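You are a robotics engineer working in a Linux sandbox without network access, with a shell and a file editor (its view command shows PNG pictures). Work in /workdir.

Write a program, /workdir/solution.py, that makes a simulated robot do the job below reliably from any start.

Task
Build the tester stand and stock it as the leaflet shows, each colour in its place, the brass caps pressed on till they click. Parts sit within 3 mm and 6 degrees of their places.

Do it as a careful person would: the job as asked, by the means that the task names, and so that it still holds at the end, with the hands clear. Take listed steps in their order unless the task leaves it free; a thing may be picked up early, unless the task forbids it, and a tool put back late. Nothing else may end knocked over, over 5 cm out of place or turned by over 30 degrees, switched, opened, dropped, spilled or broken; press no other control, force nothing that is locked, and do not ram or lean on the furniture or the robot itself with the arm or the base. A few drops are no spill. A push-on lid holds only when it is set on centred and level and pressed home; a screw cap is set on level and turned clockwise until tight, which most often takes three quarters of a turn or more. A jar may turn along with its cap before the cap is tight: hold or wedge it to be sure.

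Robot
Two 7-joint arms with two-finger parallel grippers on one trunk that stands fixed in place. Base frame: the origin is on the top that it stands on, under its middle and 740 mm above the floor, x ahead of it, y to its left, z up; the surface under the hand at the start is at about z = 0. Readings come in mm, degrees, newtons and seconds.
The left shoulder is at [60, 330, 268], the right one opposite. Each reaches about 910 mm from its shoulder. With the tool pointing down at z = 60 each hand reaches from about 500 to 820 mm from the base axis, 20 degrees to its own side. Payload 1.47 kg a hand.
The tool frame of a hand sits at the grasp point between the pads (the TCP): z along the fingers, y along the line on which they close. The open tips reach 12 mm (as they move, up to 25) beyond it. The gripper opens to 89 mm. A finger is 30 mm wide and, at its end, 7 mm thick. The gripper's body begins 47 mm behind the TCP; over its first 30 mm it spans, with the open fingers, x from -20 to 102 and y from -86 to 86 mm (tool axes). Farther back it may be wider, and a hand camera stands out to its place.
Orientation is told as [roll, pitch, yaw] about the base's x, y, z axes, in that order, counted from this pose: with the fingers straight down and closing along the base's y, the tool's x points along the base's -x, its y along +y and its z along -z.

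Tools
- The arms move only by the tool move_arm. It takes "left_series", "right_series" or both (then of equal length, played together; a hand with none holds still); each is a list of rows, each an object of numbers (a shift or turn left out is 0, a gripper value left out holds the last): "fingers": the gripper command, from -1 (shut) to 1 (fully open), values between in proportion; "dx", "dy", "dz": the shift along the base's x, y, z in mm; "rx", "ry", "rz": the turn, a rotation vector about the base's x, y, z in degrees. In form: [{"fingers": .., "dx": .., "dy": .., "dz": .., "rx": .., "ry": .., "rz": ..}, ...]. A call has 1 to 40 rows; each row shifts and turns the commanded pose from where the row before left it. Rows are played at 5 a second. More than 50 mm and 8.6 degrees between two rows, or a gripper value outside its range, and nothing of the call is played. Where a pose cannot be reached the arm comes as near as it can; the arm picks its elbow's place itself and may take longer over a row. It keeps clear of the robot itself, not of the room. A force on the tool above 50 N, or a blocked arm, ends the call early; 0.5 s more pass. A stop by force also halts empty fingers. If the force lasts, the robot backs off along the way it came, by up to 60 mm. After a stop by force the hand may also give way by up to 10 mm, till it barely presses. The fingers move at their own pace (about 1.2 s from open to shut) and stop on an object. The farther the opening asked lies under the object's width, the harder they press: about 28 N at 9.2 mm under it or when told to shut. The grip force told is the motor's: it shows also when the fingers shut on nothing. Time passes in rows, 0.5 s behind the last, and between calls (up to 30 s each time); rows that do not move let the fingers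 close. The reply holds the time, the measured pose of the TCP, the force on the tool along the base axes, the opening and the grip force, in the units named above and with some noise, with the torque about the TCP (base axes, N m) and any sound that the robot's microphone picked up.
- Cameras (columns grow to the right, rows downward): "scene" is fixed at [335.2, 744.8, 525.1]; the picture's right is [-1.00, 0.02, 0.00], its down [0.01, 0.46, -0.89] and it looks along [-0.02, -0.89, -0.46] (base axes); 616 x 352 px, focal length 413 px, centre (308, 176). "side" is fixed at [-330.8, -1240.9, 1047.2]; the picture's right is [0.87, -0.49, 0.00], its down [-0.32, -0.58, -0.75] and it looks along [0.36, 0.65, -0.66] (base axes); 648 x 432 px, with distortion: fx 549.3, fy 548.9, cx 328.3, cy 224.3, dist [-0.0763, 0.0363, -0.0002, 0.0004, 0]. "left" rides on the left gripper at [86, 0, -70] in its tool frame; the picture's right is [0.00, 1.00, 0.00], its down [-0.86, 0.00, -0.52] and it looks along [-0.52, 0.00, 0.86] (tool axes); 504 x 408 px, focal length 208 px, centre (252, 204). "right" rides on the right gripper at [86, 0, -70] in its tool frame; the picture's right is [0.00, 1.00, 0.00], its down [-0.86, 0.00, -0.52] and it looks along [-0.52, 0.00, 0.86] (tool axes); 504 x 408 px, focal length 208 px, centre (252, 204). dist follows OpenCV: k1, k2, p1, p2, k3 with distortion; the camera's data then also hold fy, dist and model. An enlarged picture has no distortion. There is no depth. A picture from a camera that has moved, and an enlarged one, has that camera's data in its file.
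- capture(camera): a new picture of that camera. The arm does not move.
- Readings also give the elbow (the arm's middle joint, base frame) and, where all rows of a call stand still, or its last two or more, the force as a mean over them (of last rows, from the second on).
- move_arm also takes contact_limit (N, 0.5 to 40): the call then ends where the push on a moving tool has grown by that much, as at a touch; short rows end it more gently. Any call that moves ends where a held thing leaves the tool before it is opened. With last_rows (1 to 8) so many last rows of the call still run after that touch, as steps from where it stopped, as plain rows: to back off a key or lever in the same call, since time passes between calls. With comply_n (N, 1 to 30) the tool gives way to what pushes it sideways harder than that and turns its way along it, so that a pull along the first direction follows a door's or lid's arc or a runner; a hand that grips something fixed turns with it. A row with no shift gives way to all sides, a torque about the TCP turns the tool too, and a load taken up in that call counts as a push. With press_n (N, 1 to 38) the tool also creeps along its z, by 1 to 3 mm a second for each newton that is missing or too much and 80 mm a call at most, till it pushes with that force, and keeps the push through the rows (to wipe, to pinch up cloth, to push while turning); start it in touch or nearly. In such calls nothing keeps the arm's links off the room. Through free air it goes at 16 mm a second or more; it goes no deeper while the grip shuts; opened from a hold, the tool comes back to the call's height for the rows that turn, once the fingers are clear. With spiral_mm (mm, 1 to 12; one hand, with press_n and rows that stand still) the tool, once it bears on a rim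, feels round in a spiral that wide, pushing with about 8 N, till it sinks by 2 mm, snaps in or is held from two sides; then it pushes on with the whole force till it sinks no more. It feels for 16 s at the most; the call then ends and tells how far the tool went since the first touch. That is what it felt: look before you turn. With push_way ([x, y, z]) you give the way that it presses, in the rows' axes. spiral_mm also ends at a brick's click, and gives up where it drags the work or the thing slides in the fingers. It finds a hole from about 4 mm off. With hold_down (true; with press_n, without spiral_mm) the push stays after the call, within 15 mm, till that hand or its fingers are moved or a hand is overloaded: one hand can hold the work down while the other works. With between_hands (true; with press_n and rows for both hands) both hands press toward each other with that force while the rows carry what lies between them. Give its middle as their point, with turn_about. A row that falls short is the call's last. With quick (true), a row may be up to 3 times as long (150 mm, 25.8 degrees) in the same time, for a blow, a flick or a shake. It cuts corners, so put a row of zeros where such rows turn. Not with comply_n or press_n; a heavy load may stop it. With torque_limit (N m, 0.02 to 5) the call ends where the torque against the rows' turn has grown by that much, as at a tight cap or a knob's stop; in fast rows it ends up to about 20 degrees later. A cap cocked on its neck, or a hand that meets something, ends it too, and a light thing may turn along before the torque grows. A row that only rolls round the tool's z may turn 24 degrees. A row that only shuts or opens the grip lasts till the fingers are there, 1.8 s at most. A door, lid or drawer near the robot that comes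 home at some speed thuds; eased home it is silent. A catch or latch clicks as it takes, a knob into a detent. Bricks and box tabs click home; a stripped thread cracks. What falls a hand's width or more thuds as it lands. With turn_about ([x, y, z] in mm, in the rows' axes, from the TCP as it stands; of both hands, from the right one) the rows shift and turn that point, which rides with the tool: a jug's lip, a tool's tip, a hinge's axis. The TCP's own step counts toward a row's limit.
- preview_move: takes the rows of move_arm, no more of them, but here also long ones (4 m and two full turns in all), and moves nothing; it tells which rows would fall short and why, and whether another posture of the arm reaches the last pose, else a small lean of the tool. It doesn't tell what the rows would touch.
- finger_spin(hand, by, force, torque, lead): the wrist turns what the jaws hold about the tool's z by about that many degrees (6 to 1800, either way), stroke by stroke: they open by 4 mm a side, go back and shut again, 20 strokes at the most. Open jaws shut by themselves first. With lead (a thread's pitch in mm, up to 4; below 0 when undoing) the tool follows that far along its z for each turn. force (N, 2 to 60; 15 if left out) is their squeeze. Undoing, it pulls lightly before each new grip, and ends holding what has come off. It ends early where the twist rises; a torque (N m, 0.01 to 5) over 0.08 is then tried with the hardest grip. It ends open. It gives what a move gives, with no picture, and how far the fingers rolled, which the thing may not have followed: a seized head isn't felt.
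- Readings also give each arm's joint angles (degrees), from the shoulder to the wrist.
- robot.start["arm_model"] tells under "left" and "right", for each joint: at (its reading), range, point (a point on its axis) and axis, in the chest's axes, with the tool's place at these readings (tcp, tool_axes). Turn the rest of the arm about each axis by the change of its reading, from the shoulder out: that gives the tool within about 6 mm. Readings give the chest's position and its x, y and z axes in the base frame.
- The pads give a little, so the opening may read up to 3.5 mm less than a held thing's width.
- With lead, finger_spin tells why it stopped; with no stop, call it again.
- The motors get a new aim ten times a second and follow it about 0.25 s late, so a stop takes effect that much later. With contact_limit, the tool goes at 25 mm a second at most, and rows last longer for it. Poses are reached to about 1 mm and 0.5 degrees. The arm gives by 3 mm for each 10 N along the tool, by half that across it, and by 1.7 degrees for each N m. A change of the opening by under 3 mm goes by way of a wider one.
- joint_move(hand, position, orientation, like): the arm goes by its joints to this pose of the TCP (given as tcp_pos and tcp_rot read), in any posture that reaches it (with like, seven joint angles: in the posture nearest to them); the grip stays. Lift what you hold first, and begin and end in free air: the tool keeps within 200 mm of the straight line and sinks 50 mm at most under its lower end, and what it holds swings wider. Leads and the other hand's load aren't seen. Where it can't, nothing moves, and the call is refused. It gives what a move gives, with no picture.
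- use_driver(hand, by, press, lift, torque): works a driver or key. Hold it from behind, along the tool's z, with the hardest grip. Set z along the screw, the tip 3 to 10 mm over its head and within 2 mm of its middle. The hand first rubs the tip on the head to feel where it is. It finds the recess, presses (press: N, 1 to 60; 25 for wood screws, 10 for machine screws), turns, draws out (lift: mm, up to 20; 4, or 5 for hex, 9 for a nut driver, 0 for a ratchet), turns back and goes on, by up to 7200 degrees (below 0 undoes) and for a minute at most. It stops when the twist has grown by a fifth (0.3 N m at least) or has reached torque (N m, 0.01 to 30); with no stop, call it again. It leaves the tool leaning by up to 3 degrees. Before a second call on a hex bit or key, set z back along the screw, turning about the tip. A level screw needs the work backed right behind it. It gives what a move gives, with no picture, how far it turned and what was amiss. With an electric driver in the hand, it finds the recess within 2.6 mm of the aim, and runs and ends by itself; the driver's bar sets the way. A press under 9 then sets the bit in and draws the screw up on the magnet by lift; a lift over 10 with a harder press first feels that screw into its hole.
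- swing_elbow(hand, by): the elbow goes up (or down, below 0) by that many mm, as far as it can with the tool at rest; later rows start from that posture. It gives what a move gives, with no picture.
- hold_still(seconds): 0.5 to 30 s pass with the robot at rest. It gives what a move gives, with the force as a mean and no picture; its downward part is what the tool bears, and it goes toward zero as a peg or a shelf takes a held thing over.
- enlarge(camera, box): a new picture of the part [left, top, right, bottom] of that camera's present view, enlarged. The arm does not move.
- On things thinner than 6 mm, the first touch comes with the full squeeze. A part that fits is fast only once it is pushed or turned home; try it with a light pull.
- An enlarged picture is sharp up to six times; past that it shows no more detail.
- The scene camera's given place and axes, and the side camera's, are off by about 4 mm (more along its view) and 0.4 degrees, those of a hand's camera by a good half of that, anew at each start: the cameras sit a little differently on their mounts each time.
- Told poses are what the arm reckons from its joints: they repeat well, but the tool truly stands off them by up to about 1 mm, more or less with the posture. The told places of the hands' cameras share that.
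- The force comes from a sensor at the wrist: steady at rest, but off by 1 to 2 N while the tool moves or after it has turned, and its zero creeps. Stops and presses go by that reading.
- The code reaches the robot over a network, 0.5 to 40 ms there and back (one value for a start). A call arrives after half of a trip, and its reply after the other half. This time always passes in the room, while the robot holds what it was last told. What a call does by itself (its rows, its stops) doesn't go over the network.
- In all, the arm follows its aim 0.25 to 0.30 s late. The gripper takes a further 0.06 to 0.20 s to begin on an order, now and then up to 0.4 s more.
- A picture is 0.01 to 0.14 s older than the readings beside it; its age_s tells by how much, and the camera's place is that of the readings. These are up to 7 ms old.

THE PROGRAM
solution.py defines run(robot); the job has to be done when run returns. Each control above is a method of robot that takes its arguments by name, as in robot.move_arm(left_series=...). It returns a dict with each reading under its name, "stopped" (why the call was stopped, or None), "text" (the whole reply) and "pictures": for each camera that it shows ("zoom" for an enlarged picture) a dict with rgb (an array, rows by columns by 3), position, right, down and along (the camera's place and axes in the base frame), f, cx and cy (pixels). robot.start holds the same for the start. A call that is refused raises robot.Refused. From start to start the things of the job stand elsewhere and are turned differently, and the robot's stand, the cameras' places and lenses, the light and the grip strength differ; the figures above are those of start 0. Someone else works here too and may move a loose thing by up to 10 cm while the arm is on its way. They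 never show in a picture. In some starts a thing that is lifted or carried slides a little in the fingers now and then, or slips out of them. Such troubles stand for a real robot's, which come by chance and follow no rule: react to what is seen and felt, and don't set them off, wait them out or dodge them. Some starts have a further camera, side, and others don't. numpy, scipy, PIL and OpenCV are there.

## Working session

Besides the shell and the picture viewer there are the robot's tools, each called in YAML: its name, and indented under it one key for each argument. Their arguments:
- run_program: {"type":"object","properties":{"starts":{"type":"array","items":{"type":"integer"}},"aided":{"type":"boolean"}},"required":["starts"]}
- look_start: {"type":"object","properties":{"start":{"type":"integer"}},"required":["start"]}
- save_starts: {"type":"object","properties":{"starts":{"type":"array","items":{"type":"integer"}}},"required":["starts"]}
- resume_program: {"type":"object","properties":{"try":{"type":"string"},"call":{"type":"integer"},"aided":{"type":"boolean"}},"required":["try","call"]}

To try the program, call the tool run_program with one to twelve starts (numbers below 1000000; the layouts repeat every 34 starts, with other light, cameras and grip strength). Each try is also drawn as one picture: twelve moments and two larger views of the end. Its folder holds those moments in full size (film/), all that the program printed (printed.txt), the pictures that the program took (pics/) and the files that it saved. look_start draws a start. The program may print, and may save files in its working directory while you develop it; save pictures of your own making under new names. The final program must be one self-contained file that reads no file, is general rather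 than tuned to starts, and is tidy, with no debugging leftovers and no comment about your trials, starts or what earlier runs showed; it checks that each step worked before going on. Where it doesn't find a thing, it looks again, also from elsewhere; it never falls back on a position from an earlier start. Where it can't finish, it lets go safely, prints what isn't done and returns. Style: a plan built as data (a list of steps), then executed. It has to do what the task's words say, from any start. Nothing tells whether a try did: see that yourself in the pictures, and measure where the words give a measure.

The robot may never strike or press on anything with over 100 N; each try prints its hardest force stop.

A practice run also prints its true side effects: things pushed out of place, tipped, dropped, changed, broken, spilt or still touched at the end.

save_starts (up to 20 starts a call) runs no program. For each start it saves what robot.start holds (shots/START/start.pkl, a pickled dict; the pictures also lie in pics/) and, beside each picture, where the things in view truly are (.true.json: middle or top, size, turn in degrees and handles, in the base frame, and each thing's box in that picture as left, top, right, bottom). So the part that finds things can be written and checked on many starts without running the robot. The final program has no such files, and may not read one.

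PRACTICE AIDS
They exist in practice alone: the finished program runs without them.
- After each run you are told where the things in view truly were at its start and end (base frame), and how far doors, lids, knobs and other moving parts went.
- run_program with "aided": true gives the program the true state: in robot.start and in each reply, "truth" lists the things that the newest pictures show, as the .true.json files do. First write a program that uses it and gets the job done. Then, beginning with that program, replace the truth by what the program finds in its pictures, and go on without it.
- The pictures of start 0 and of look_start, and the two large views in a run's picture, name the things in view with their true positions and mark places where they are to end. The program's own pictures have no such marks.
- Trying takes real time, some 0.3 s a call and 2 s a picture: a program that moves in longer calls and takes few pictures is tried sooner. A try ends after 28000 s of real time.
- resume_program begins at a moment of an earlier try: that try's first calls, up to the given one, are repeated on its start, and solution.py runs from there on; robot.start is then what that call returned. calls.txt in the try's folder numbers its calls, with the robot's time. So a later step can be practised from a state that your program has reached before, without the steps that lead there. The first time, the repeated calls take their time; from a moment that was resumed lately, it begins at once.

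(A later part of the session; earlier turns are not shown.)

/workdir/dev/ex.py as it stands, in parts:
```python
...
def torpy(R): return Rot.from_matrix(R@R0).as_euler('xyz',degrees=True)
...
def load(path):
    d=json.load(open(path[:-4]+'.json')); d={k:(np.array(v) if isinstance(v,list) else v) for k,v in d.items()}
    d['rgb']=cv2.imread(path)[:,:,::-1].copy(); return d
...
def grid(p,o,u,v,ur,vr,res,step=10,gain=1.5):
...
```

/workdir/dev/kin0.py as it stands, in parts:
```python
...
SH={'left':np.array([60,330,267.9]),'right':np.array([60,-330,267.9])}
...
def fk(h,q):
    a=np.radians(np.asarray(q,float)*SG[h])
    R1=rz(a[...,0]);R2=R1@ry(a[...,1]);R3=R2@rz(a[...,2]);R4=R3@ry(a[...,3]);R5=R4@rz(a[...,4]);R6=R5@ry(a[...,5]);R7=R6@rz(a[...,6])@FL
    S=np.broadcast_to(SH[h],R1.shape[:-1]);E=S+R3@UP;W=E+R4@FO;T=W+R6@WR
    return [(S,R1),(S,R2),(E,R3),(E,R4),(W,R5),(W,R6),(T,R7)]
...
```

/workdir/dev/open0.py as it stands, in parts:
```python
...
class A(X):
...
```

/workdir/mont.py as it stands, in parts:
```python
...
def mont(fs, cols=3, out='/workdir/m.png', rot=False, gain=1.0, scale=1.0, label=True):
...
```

```bash
cd /workdir; d=$(ls -d runs/* | tail -1); python3 mont.py -r -c 3 -g 1.2 -s 1.1 $(ls $d/pics/*zoom.png); python3 - <<'EOF'
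import sys; sys.path.insert(0,'dev')
from kin0 import *
import re
data=pickle.load(open('runs/011_start1/self.pkl','rb'))
print(sum('refused' in d for d in data), set(re.sub(r'[\d.]+','N',d['refused']) for d in data if 'refused' in d))
for d in data[:34]:
    if 'refused' in d: print('R',np.round(d['want']));continue
    dq=abs(np.array(d['got'])-d['want']).max()
    q,t,s=d['steps'][-1]
    m=re.search(r'\(row \d: (.*?);',t)
    print(round(dq),np.round(d['got']).astype(int),'->',np.round(q).astype(int),fk('left',q)[-1][0].round(),m.group(1)[:40] if m else '',(s or '')[:50], [l for l in d['jt'].split('\n') if not l.startswith(('t:','left','right','chest'))] or '')
EOF
```

```text
41 {'it found no way there; nothing moved'}
3 [  9 -63 -46 148 141 -87   1] -> [ 14 -48 -79 166 113 -52  11] [ 75. 516.  38.]   
R [-36. -73. -37. 155. -36.  93.  32.]
3 [ 16 -61 -50 144 138 -87 -62] -> [ 22 -49 -83 162 112 -53 -52] [ 96. 535.  38.]   
R [-137.  -43.   20.  151. -166.  -71.   68.]
R [-56. -88. -12. 165. -13. 102.   2.]
0 [-87 -74  -8 164  -8  90  84] -> [-113  -77   17  181   17   76   60] [ 33. 484. 125.] the arm would meet the robot's body  
2 [-111  -64   17  160   15   84  124] -> [-54 -46 -56 180 -56  46 174] [ 67. 522.  38.]   
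2 [-143  -89   27  162   28  105    6] -> [-114  -86   28  180   28   86   26] [ 60. 477. 134.] the arm would meet the robot's body  
R [-170.  -54.   43.  147. -146.  -81.   66.]
0 [-116  -22   23  136 -171  -64  126] -> [-172   -2   86  150 -175  -30  134] [ 81. 546.  58.] joint 1, 5 at its end (1 is at the shoul  
R [  5. -55. -49. 144. 142. -82. -66.]
3 [  -7  -42  -66  140  166  -84 -127] -> [  23  -46 -110  147  143  -56 -122] [ 62. 457.  37.]   
4 [-50 -78 -20 162 -20  94 156] -> [ -39 -108  -71  181  -71  107  175] [ 77. 490.  75.] joint 4, 7 at its end (1 is at the shoul  
R [-144.  -37.   37.  142. -157.  -70. -142.]
8 [-141  -74   27  160   26   92 -153] -> [-55 -69 -74 179 -74  70 -77] [ 33. 514.  38.]   
R [-155.  -91.   32.  159.   33.  108.   34.]
5 [-105  -61   11  160   10   81  -90] -> [-42 -64 -74 176 -73  65 -35] [ 61. 531.  38.]   
R [-13. -48. -46. 143. 147. -77. -64.]
3 [-127  -58   21  157   18   80   66] -> [-122  -28   33  177   31   31   67] [ 25. 548.  38.]   
3 [-142  -73   39  154   37   94   44] -> [-108  -27   36  176   32   30   66] [ 88. 553.  38.]   
3 [-138  -84   30  160   30  101  -20] -> [ -39 -116  -86  181  -86  116   71] [ 76. 498.  51.] joint 2, 4 at its end (1 is at the shoul  
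R [  4. -49. -38. 153. 141. -85. -36.]
0 [-113  -30   21  142 -169  -66  160] -> [-162   -8   73  158 -161  -26  154] [ 90. 511.  38.]   
R [-125.  -72.   17.  162.   16.   89.   84.]
R [-40. -85. -26. 162. -27. 102. 120.]
R [-28. -53. -32. 152. 155. -78.  38.]
1 [-49 -75 -26 160 -26  93  54] -> [-49 -71 -74 181 -74  71  63] [ 57. 510.  38.]   
R [-158.  -91.   38.  157.   31.  108. -100.]
1 [ -8 -55 -48 144 149 -81 -90] -> [  5 -44 -83 161 124 -48 -81] [ 55. 506.  38.]   
6 [ -66  -34    8  148  161  -54 -113] -> [-89 -13  48 168 139 -20 -66] [ 95. 546.  59.] the arm would meet the robot's body  
R [-63. -88. -11. 165. -11. 102. 142.]
3 [-134  -68   24  159   22   87  101] -> [-71 -42 -49 181 -49  41 156] [ 30. 522.  38.]   
R [-158.  -95.   32.  159.   35.  113. -150.]
0 [-125  -83   22  163   22   99   12] -> [-110  -86   27  180   27   86   21] [ 71. 477. 134.] the arm would meet the robot's body  
```

View /workdir/m.png

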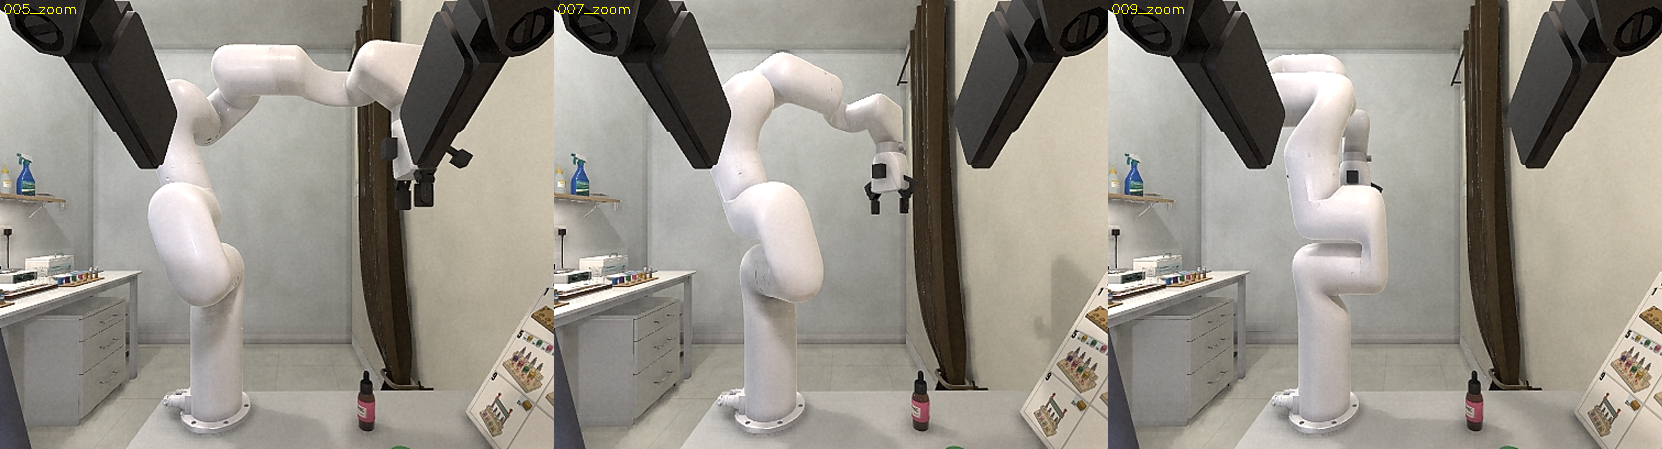

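```bash
cd /workdir; python3 - <<'EOF'
import sys; sys.path.insert(0,'dev')
from kin0 import *
from mont import mont
import re
D='runs/011_start1/pics/'
ims=[grid(load(D+'005_zoom.png'),[60,330,0],[1,0,0],[0,0,-1],(-170,480),(-740,20),1.2,25,1.1),grid(load(D+'009_zoom.png'),[60,290,0],[1,0,0],[0,0,-1],(-170,200),(-740,20),1.2,25,1.1)]
mont(ims,2)
for q in ([0,-20,0,110,0,90,0],): print([(f[0]-[60,330,0]).round() for f in fk('left',q)])
data=pickle.load(open('runs/011_start1/self.pkl','rb'))
for d in data:
    if 'refused' in d: continue
    q,t,s=d['steps'][-1]
    F=fk('left',q); p,R=F[-1]; W=F[4][0]
    if 'robot' in t or np.hypot(*(p-SH['left'])[:2])<165: print('B' if 'robot' in t else 'ok' if p[2]<45 else 'j',np.round(q).astype(int),'r',round(np.hypot(*(p-SH['left'])[:2])),'z',round(p[2]),'rpy',torpy(R).round(),'SW',round(np.linalg.norm(W-SH['left'])),'Ez',F[2][0][2].round())
EOF
```

```text
[array([  0.,   0., 268.]), array([  0.,   0., 268.]), array([-51.,   0., 561.]), array([-51.,   0., 561.]), array([292.,   0., 639.]), array([292.,   0., 639.]), array([368.,   0., 392.])]
B [-113  -77   17  181   17   76   60] r 156 z 125 rpy [-0. -0. -7.] SW 134 Ez 383.0
B [-114  -86   28  180   28   86   26] r 147 z 134 rpy [ -0.   0. -40.] SW 140 Ez 335.0
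ok [  23  -46 -110  147  143  -56 -122] r 127 z 37 rpy [  0. -32. -73.] SW 306 Ez 457.0
j [ -39 -108  -71  181  -71  107  175] r 161 z 75 rpy [-0. -0. 33.] SW 133 Ez 195.0
B [-89 -13  48 168 139 -20 -66] r 219 z 59 rpy [  0.  23. -64.] SW 203 Ez 561.0
B [-110  -86   27  180   27   86   21] r 147 z 134 rpy [  0.   0. -49.] SW 140 Ez 336.0
B [-96 -80  23 181  23  73   2] r 179 z 134 rpy [  0.   6. -82.] SW 134 Ez 366.0
B [-126  -83   32  178   32   84 -135] r 158 z 134 rpy [ -0.  -0. 170.] SW 148 Ez 350.0
ok [ -18  -33  -58  173  130  -37 -100] r 132 z 38 rpy [ -0.  -0. -72.] SW 174 Ez 530.0
ok [-99 -32  27 180  -1  44 134] r 161 z 38 rpy [-0. 20. 31.] SW 139 Ez 541.0
B [-21 -29 -61 145 166 -75  35] r 126 z 199 rpy [  0.  26. 101.] SW 320 Ez 536.0
ok [  -2  -27  -62  169  134  -34 -137] r 149 z 38 rpy [  -0.   -0. -117.] SW 198 Ez 541.0
B [-155  -90   38  155   41  109  168] r 197 z 231 rpy [ -0.  -0. 127.] SW 268 Ez 309.0
B [-71 -28 -12 147 173 -61  25] r 172 z 204 rpy [  0.   0. 103.] SW 308 Ez 550.0
```

View /workdir/m.png

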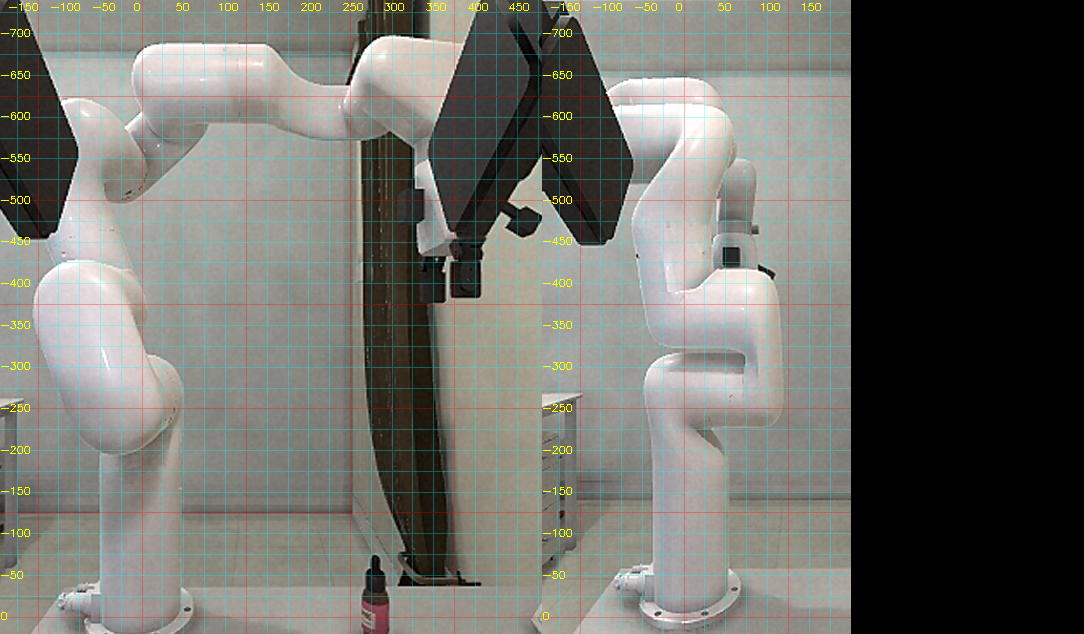

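```bash
mkdir -p /workdir/src; cd /workdir; cat > src/a_geom.py <<'EOF'
"""Builds the tester stand and stocks it as its leaflet shows.

The hand cameras find every part by fitting a model of it to their pictures. A planner
picks hand, grasp and posture, each part is measured in the fingers before it goes in,
and each step is checked by sight before the next one begins. Units: mm, degrees, N.
"""
import itertools
from collections import namedtuple

import cv2
import numpy as np
from scipy import ndimage
from scipy.spatial.transform import Rotation

# ---------------------------------------------------------------- poses

UP = np.array([0.0, 0.0, 1.0])


def pose(place=(0, 0, 0), axes=None):
    T = np.eye(4)
    T[:3, 3] = place
    if axes is not None:
        T[:3, :3] = axes
    return T


def shift(x=0.0, y=0.0, z=0.0):
    return pose((x, y, z))


def turn(x=0.0, y=0.0, z=0.0):
    """The turn given by a rotation vector in degrees."""
    return pose(axes=Rotation.from_rotvec([x, y, z], degrees=True).as_matrix())


def inverse(T):
    return pose(-T[:3, :3].T @ T[:3, 3], T[:3, :3].T)


def apply(T, points):
    """Points carried by a pose, or by each of a stack of poses."""
    moved = np.asarray(points, float) @ np.swapaxes(T[..., :3, :3], -1, -2)
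    return moved + (T[:3, 3] if T.ndim == 2 else T[..., None, :3, 3])


def rotvec(axes):
    return Rotation.from_matrix(axes[:3, :3]).as_rotvec(degrees=True)


def gap(A, B):
    """Distance and angle between two poses."""
    return (np.linalg.norm(A[:3, 3] - B[:3, 3]),
            np.linalg.norm(rotvec(A[:3, :3] @ B[:3, :3].T)))


def unit(v):
    return v / (np.linalg.norm(v, axis=-1, keepdims=True) + 1e-12)


def angle(a, b):
    return np.degrees(np.arccos(np.clip(unit(a) @ unit(b), -1, 1)))


def heading(v):
    return np.degrees(np.arctan2(v[1], v[0]))


def twisted(T, twists):
    """T moved by each twist (shift, then rotation vector) along its own axes."""
    twists = np.atleast_2d(twists)
    moves = np.tile(np.eye(4), (len(twists), 1, 1))
    moves[:, :3, :3] = Rotation.from_rotvec(twists[:, 3:], degrees=True).as_matrix()
    moves[:, :3, 3] = twists[:, :3]
    return T @ moves


def lattice(*axes):
    return np.array(list(itertools.product(*axes)), float)


def span(half, step):
    n = int(round(half / step))
    return np.arange(-n, n + 1) * step


# ---------------------------------------------------------------- solids

Solid = namedtuple("Solid", "pose half round")


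def block(size, middle=(0, 0, 0)):
    return Solid(shift(*middle), np.array(size) / 2.0, False)


def rod(diameter, low, high):
    half = np.array([diameter, diameter, high - low]) / 2.0
    return Solid(shift(z=(low + high) / 2.0), half, True)


def placed(T, solids):
    return [s._replace(pose=T @ s.pose) for s in solids]


def solid_distance(solid, points):
    local = np.abs((points - solid.pose[:3, 3]) @ solid.pose[:3, :3])
    if solid.round:
        out = np.stack([np.hypot(local[..., 0], local[..., 1]), local[..., 2]], -1) - solid.half[1:]
    else:
        out = local - solid.half
    return np.linalg.norm(np.maximum(out, 0), axis=-1) + np.minimum(out.max(-1), 0)


def room(balls, solids, far=60.0):
    """Least distance between each set of balls (..., n, 4) and the solids, up to `far`."""
    flat = balls.reshape(-1, 4)
    best = np.full(len(flat), far)
    reach = flat[:, 3] + far
    for solid in solids:
        extent = np.abs(solid.pose[:3, :3]) @ solid.half
        near = np.flatnonzero(np.abs(flat[:, 2] - solid.pose[2, 3]) < extent[2] + reach)
        for k in (1, 0):
            near = near[np.abs(flat[near, k] - solid.pose[k, 3]) < extent[k] + reach[near]]
        if len(near):
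            found = solid_distance(solid, flat[near, :3]) - flat[near, 3]
            best[near] = np.minimum(best[near], found)
    return best.reshape(balls.shape[:-1]).min(-1)


def ball_room(a, b):
    """Least distance between two sets of balls, for each of a stack."""
    squares = ((a[..., :3] ** 2).sum(-1)[..., :, None] + (b[..., :3] ** 2).sum(-1)[..., None, :]
               - 2 * a[..., :3] @ np.swapaxes(b[..., :3], -1, -2))
    apart = np.sqrt(np.maximum(squares, 0)) - a[..., :, None, 3] - b[..., None, :, 3]
    return apart.min((-1, -2))


def carried(T, balls):
    centres = apply(T, balls[:, :3])
    return np.concatenate([centres, np.broadcast_to(balls[:, 3:], centres.shape[:-1] + (1,))], -1)


def balls_of(solids, step=16.0):
    """Balls that stand in for the solids in a test for collisions."""
    out = []
    for s in solids:
        radius = min(s.half.min(), 15.0 if s.round else 5.0)
        inner = s.half - radius
        axes = [np.linspace(-h, h, int(np.ceil(2 * h / step)) + 1) for h in inner]
        centres = lattice(*axes)
        if s.round:
            centres[:, :2] = unit(centres[:, :2]) * inner[0]
        out.append(np.c_[apply(s.pose, centres), np.full(len(centres), radius)])
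    return np.vstack(out)


def hidden(eye, points, solids, slack=0.4):
    """Which points lie behind one of the solids, seen from the eye."""
    out = np.zeros(len(points), bool)
    for s in solids:
        start = (eye - s.pose[:3, 3]) @ s.pose[:3, :3]
        way = (points - eye) @ s.pose[:3, :3]
        way[np.abs(way) < 1e-9] = 1e-9
        half = s.half - slack
        a, b = (-half - start) / way, (half - start) / way
        enter, leave = np.minimum(a, b), np.maximum(a, b)
        if s.round:
            square = (way[:, :2] ** 2).sum(1)
            middle = -(way[:, :2] @ start[:2]) / square
            spread = middle ** 2 - (start[:2] @ start[:2] - half[0] ** 2) / square
            root = np.sqrt(np.maximum(spread, 0))
            enter[:, 0], leave[:, 0] = middle - root, middle + root
        out |= np.maximum(enter.max(1), 0) < np.minimum(leave.min(1), 1)
    return out


EOF
cat > src/b_arm.py <<'EOF'
# ---------------------------------------------------------------- the robot's body

HANDS = ("left", "right")
SIDE = {"left": 1.0, "right": -1.0}
SHOULDER = {hand: np.array([60.0, 330.0 * SIDE[hand], 267.9]) for hand in HANDS}
SENSE = {"left": np.array([-1.0, 1, -1, 1, -1, 1, -1]), "right": np.ones(7)}
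LIMITS = np.array([[-175, 175], [-116, 118], [-175, 175], [-3, 181],
                   [-175, 175], [-95, 178], [-175, 175]], float)
UPPER_ARM, FOREARM, WRIST = np.array([[52.5, 0, 293], [-77.5, 0, 342.5], [-76, 0, 246.8]])
FLANGE = np.diag([-1.0, -1.0, 1.0])
DOWN = pose(axes=np.diag([-1.0, 1.0, -1.0]))
CAMERA_TILT = 31.1
MOUNT = shift(85.6, 0, -70.4) @ turn(y=-CAMERA_TILT) @ turn(z=90)
OPEN = 88.8

# Balls (x, y, z, radius) that fill the links of the right arm; the left is its mirror image.
LINK_BALLS = [np.array(link, float) for link in (
    [(0, 0, -235, 52), (0, 0, -175, 48), (0, 0, -115, 48), (0, 0, -55, 48), (0, 0, 0, 48)],
    [(0, 65, 0, 48), (0, 68, 55, 48), (0, 65, 110, 50), (0, 0, 110, 50), (0, 0, 175, 48)],
    [(-40, 0, -70, 46), (0, 10, 0, 46)],
    [(0, -50, 0, 46), (-40, -55, 45, 44), (-77, -30, 80, 46), (-77, 0, 110, 44), (-77, 0, 170, 44)],
    [(0, 0, -130, 42), (0, -30, -80, 38), (0, -60, -35, 35), (0, -55, 0, 40)],
    [(0, 0, 0, 44), (-40, 0, 0, 44), (-76, 0, -15, 42), (-76, 0, 45, 40), (-76, 0, 85, 38)])]
PALM_BALLS = np.array(
    [(x, y, -57, 11) for x in (-11, 5, 21) for y in (-40, -20, 0, 20, 40)]
    + [(x, y, z, r) for x, z, r in ((5, -78, 28), (3, -104, 32), (0, -132, 36)) for y in (-25, 0, 25)]
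    + [(-46, y, z, 11) for y in (-9, 9) for z in (-91, -109)]
    + [(50, 0, -113, 8), (68, 0, -102, 8), (92, -8, -83, 20), (92, 8, -83, 20)], float)


def tip_reach(width):
    """How far the finger tips reach beyond the TCP at this opening."""
    return np.sqrt(54.73 ** 2 - (width / 2 - 9.4) ** 2) - 30.04


def knuckle(width):
    """y and z of the outermost point of a finger's linkage."""
    return 46 + 0.37 * width, -41 - 0.3 * width


def finger_balls(width):
    tip, (y, z) = tip_reach(width), knuckle(width)
    inner = width / 2
    one = [(x, inner + 3, tip - back, 3) for x in (-12.5, -4, 4, 12.5) for back in (3, 12, 24, 37)]
    one += [(x, inner + 8, tip - back, 5) for x in (-4, 4) for back in (15, 25, 35)]
    one += [(x, inner + 10, tip - 46, 8) for x in (-7, 7)]
    one += [(0, (inner + 14 + y) / 2, (tip - 46 + z) / 2, 9), (0, y, z, 9)]
    one = np.array(one, float)
    return np.vstack([one, one * [1, -1, 1, 1]])


def hand_balls(width):
    return np.vstack([finger_balls(width), PALM_BALLS])


def hand_solids(width):
    """The parts of a hand that hide things from its own camera, with a little to spare."""
    tip, (y, z) = tip_reach(width), knuckle(width)
    out = [block((64, 104, 105), (1, 0, -98))]
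    for s in (-1, 1):
        start, end = np.array([0, s * (width / 2 + 11), tip - 46]), np.array([0, s * y, z])
        slope = np.degrees(np.arctan2(end[2] - start[2], end[1] - start[1]))
        link = block((18, np.linalg.norm(end - start) + 18, 24))
        out += [block((33.5, 8, 44), (0, s * (width / 2 + 3), tip - 20.6)),
                block((19, 9, 36), (0, s * (width / 2 + 10), tip - 26)),
                block((31, 20, 36), (0, s * (width / 2 + 10), tip - 55)),
                link._replace(pose=pose((start + end) / 2) @ turn(x=slope))]
    return out


def _about(axis, radians):
    c, s = np.cos(radians), np.sin(radians)
    i, j = (0, 1) if axis == 2 else (2, 0)
    R = np.zeros(np.shape(radians) + (3, 3))
    R[..., axis, axis] = 1
    R[..., i, i], R[..., i, j], R[..., j, i], R[..., j, j] = c, -s, s, c
    return R


def link_poses(hand, joints):
    """Poses of the six links and of the tool, for one posture or a stack of them."""
    radians = np.radians(np.asarray(joints, float) * SENSE[hand])
    steps = {2: UPPER_ARM, 5: WRIST, 3: FOREARM}
    axes, place, out = np.eye(3), SHOULDER[hand], []
    for k in range(7):
        axes = axes @ _about(1 if k % 2 else 2, radians[..., k])
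        if k - 1 in (3, 5):
            place = place + out[-1][..., :3, :3] @ steps[k - 1]
        elif k == 2:
            place = place + axes @ steps[k]
        T = np.zeros(radians.shape[:-1] + (4, 4))
        T[..., :3, :3], T[..., :3, 3], T[..., 3, 3] = axes @ FLANGE if k == 6 else axes, place, 1
        out.append(T)
    return out


def link_balls(hand, links):
    return [carried(T, balls * [1, -SIDE[hand], 1, 1]) for T, balls in zip(links, LINK_BALLS)]


def postures(hand, tool, step=4.0):
    """The postures that put the tool at this pose, one set for each value of the last joint."""
    last = np.radians(span(172, step))
    sixth = tool[:3, :3] @ FLANGE @ _about(2, -last)
    line = tool[:3, 3] - sixth @ WRIST - SHOULDER[hand]
    upper, fore = np.linalg.norm(UPPER_ARM), np.linalg.norm(FOREARM)
    bend = ((line ** 2).sum(1) - upper ** 2 - fore ** 2) / (2 * upper * fore)
    fourth = (np.arccos(np.clip(bend, -1, 1)) + np.arctan2(UPPER_ARM[0], UPPER_ARM[2])
              - np.arctan2(FOREARM[0], FOREARM[2]))
    folded = UPPER_ARM + _about(1, fourth) @ FOREARM
    slant = np.arctan2(folded[:, 0], folded[:, 2])
    along = unit(line)
    share = (along * sixth[:, :, 1]).sum(1)
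    first = unit(sixth[:, :, 1] - share[:, None] * along)
    cosine = -share / (np.tan(fourth - slant) * np.sqrt(1 - share ** 2 + 1e-12))
    valid = (np.abs(bend) < 1) & (np.abs(cosine) < 1)
    sine = np.sqrt(np.clip(1 - cosine ** 2, 0, 1))
    out = []
    for swivel in (1, -1):
        across = cosine[:, None] * first + swivel * sine[:, None] * np.cross(along, first)
        third = np.stack([across, np.cross(along, across), along], -1) @ _about(1, -slant)
        rest = np.swapaxes(third @ _about(1, fourth), 1, 2) @ sixth
        for s in (1, -1):
            out.append(np.stack([
                np.arctan2(s * third[:, 1, 2], s * third[:, 0, 2]),
                s * np.arccos(np.clip(third[:, 2, 2], -1, 1)),
                np.arctan2(s * third[:, 2, 1], -s * third[:, 2, 0]), fourth,
                np.arctan2(-rest[:, 0, 1], rest[:, 1, 1]),
                np.arctan2(-rest[:, 2, 0], rest[:, 2, 2]), last], 1)[valid])
    joints = np.degrees(np.vstack(out)) * SENSE[hand]
    return joints[joint_slack(joints) > 1.5]


def joint_slack(joints):
    return np.minimum(joints - LIMITS[:, 0], LIMITS[:, 1] - joints).min(-1)


def self_room(links, tool_balls):
    """Room between the far end of an arm and its own column and upper arm."""
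    column = np.concatenate(links[:2], -2)
    return np.minimum(ball_room(np.concatenate([links[4], links[5], tool_balls], -2), column),
                      ball_room(tool_balls, np.concatenate([links[2], links[3]], -2)))


def strain(hand, joints):
    """How awkward postures are: elbow low or aside, joints near their ends, arm stretched."""
    links = link_poses(hand, joints)
    elbow, wrist = (links[k][..., :3, 3] - SHOULDER[hand] for k in (2, 4))
    aside = np.abs((elbow * unit(np.cross(wrist, UP))).sum(-1))
    ends = np.minimum(joints - LIMITS[:, 0], LIMITS[:, 1] - joints)
    return (aside / 120 + np.maximum(60 - elbow[..., 2], 0) / 40
            + (np.maximum(14 - ends, 0) ** 2).sum(-1) / 50
            + (np.abs(joints[..., [0, 2, 4]]) ** 2).sum(-1) / 150 ** 2
            + np.maximum(np.linalg.norm(wrist, axis=-1) - 600, 0) ** 2 / 500
            + np.maximum(20 - np.abs(joints[..., 5]), 0) / 10 + 1.5 * (joints[..., 5] < 0))


EOF
cat > build.sh <<'EOF'
#!/bin/bash
# concatenates the sources; with an argument, that file replaces the main part
cd /workdir
if [ -n "$1" ]; then cat src/[a-y]_*.py "$1" > solution.py; else cat src/[a-z]_*.py > solution.py; fi
cat src/[a-z]_*.py > dev/lib.py
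python3 -m py_compile solution.py
EOF
chmod +x build.sh; ./build.sh; python3 - <<'EOF'
import sys; sys.path.insert(0,'dev')
from lib import *
import pickle,time
data=pickle.load(open('runs/011_start1/self.pkl','rb'))
h='left'
def sr(q):
    L=link_poses(h,q); return float(self_room(link_balls(h,L),carried(L[6],hand_balls(88))))
B=[];ok=[];ref=[];dev=[]
for d in data:
    if 'refused' in d: ref.append(round(sr(d['want'])));continue
    ok.append(round(sr(d['got'])))
    if abs(np.array(d['got'])-d['want']).max()>6: dev.append((round(sr(d['want'])),round(sr(d['got']))))
    for q,t,s in d['steps']:
        (B if 'robot' in t else ok).append(round(sr(q)))
print('B',sorted(B));print('ok',sorted(ok)[:50]);print('ref',sorted(ref));print(dev)
T=link_poses(h,[28.2,-30.5,-17.1,127.1,-8.9,82.3,-165.5])[6];print(T[:3,3]);t=time.time();q=postures(h,T);print(len(q),abs(link_poses(h,q)[6]-T).max(),time.time()-t,q[np.argmin(strain(h,q))])
print((pose((387.4,-54.8,307.6))@DOWN@MOUNT).round(3))
EOF
```

```text
B [17, 20, 22, 24, 27, 28, 28, 29, 30]
ok [9, 20, 20, 21, 25, 26, 26, 26, 27, 27, 28, 28, 28, 28, 28, 28, 28, 28, 29, 29, 29, 29, 30, 31, 31, 31, 31, 31, 33, 33, 33, 35, 35, 36, 37, 37, 38, 38, 38, 38, 39, 39, 39, 40, 40, 40, 40, 41, 41, 42]
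ref [-38, -34, -24, -17, -17, -15, -12, -10, -9, -6, -5, -3, 1, 2, 4, 4, 6, 7, 8, 8, 12, 13, 19, 22, 24, 25, 26, 27, 27, 30, 38, 39, 41, 43, 62, 67, 76, 81, 91, 95, 122]
[(32, 35), (98, 99), (16, 25), (41, 41), (60, 63), (54, 56), (80, 93), (74, 79)]
[389.85015549 298.95597687 329.55829593]
135 1.9077219803875778e-09 0.0008192062377929688 [  31.74764897  -31.08883977  -19.68896931  127.03552709  -10.34385173
   82.60273031 -164.        ]
[[ -0.      0.856   0.517 301.8  ]
 [  1.      0.      0.    -54.8  ]
 [ -0.      0.517  -0.856 378.   ]
 [  0.      0.      0.      1.   ]]
```

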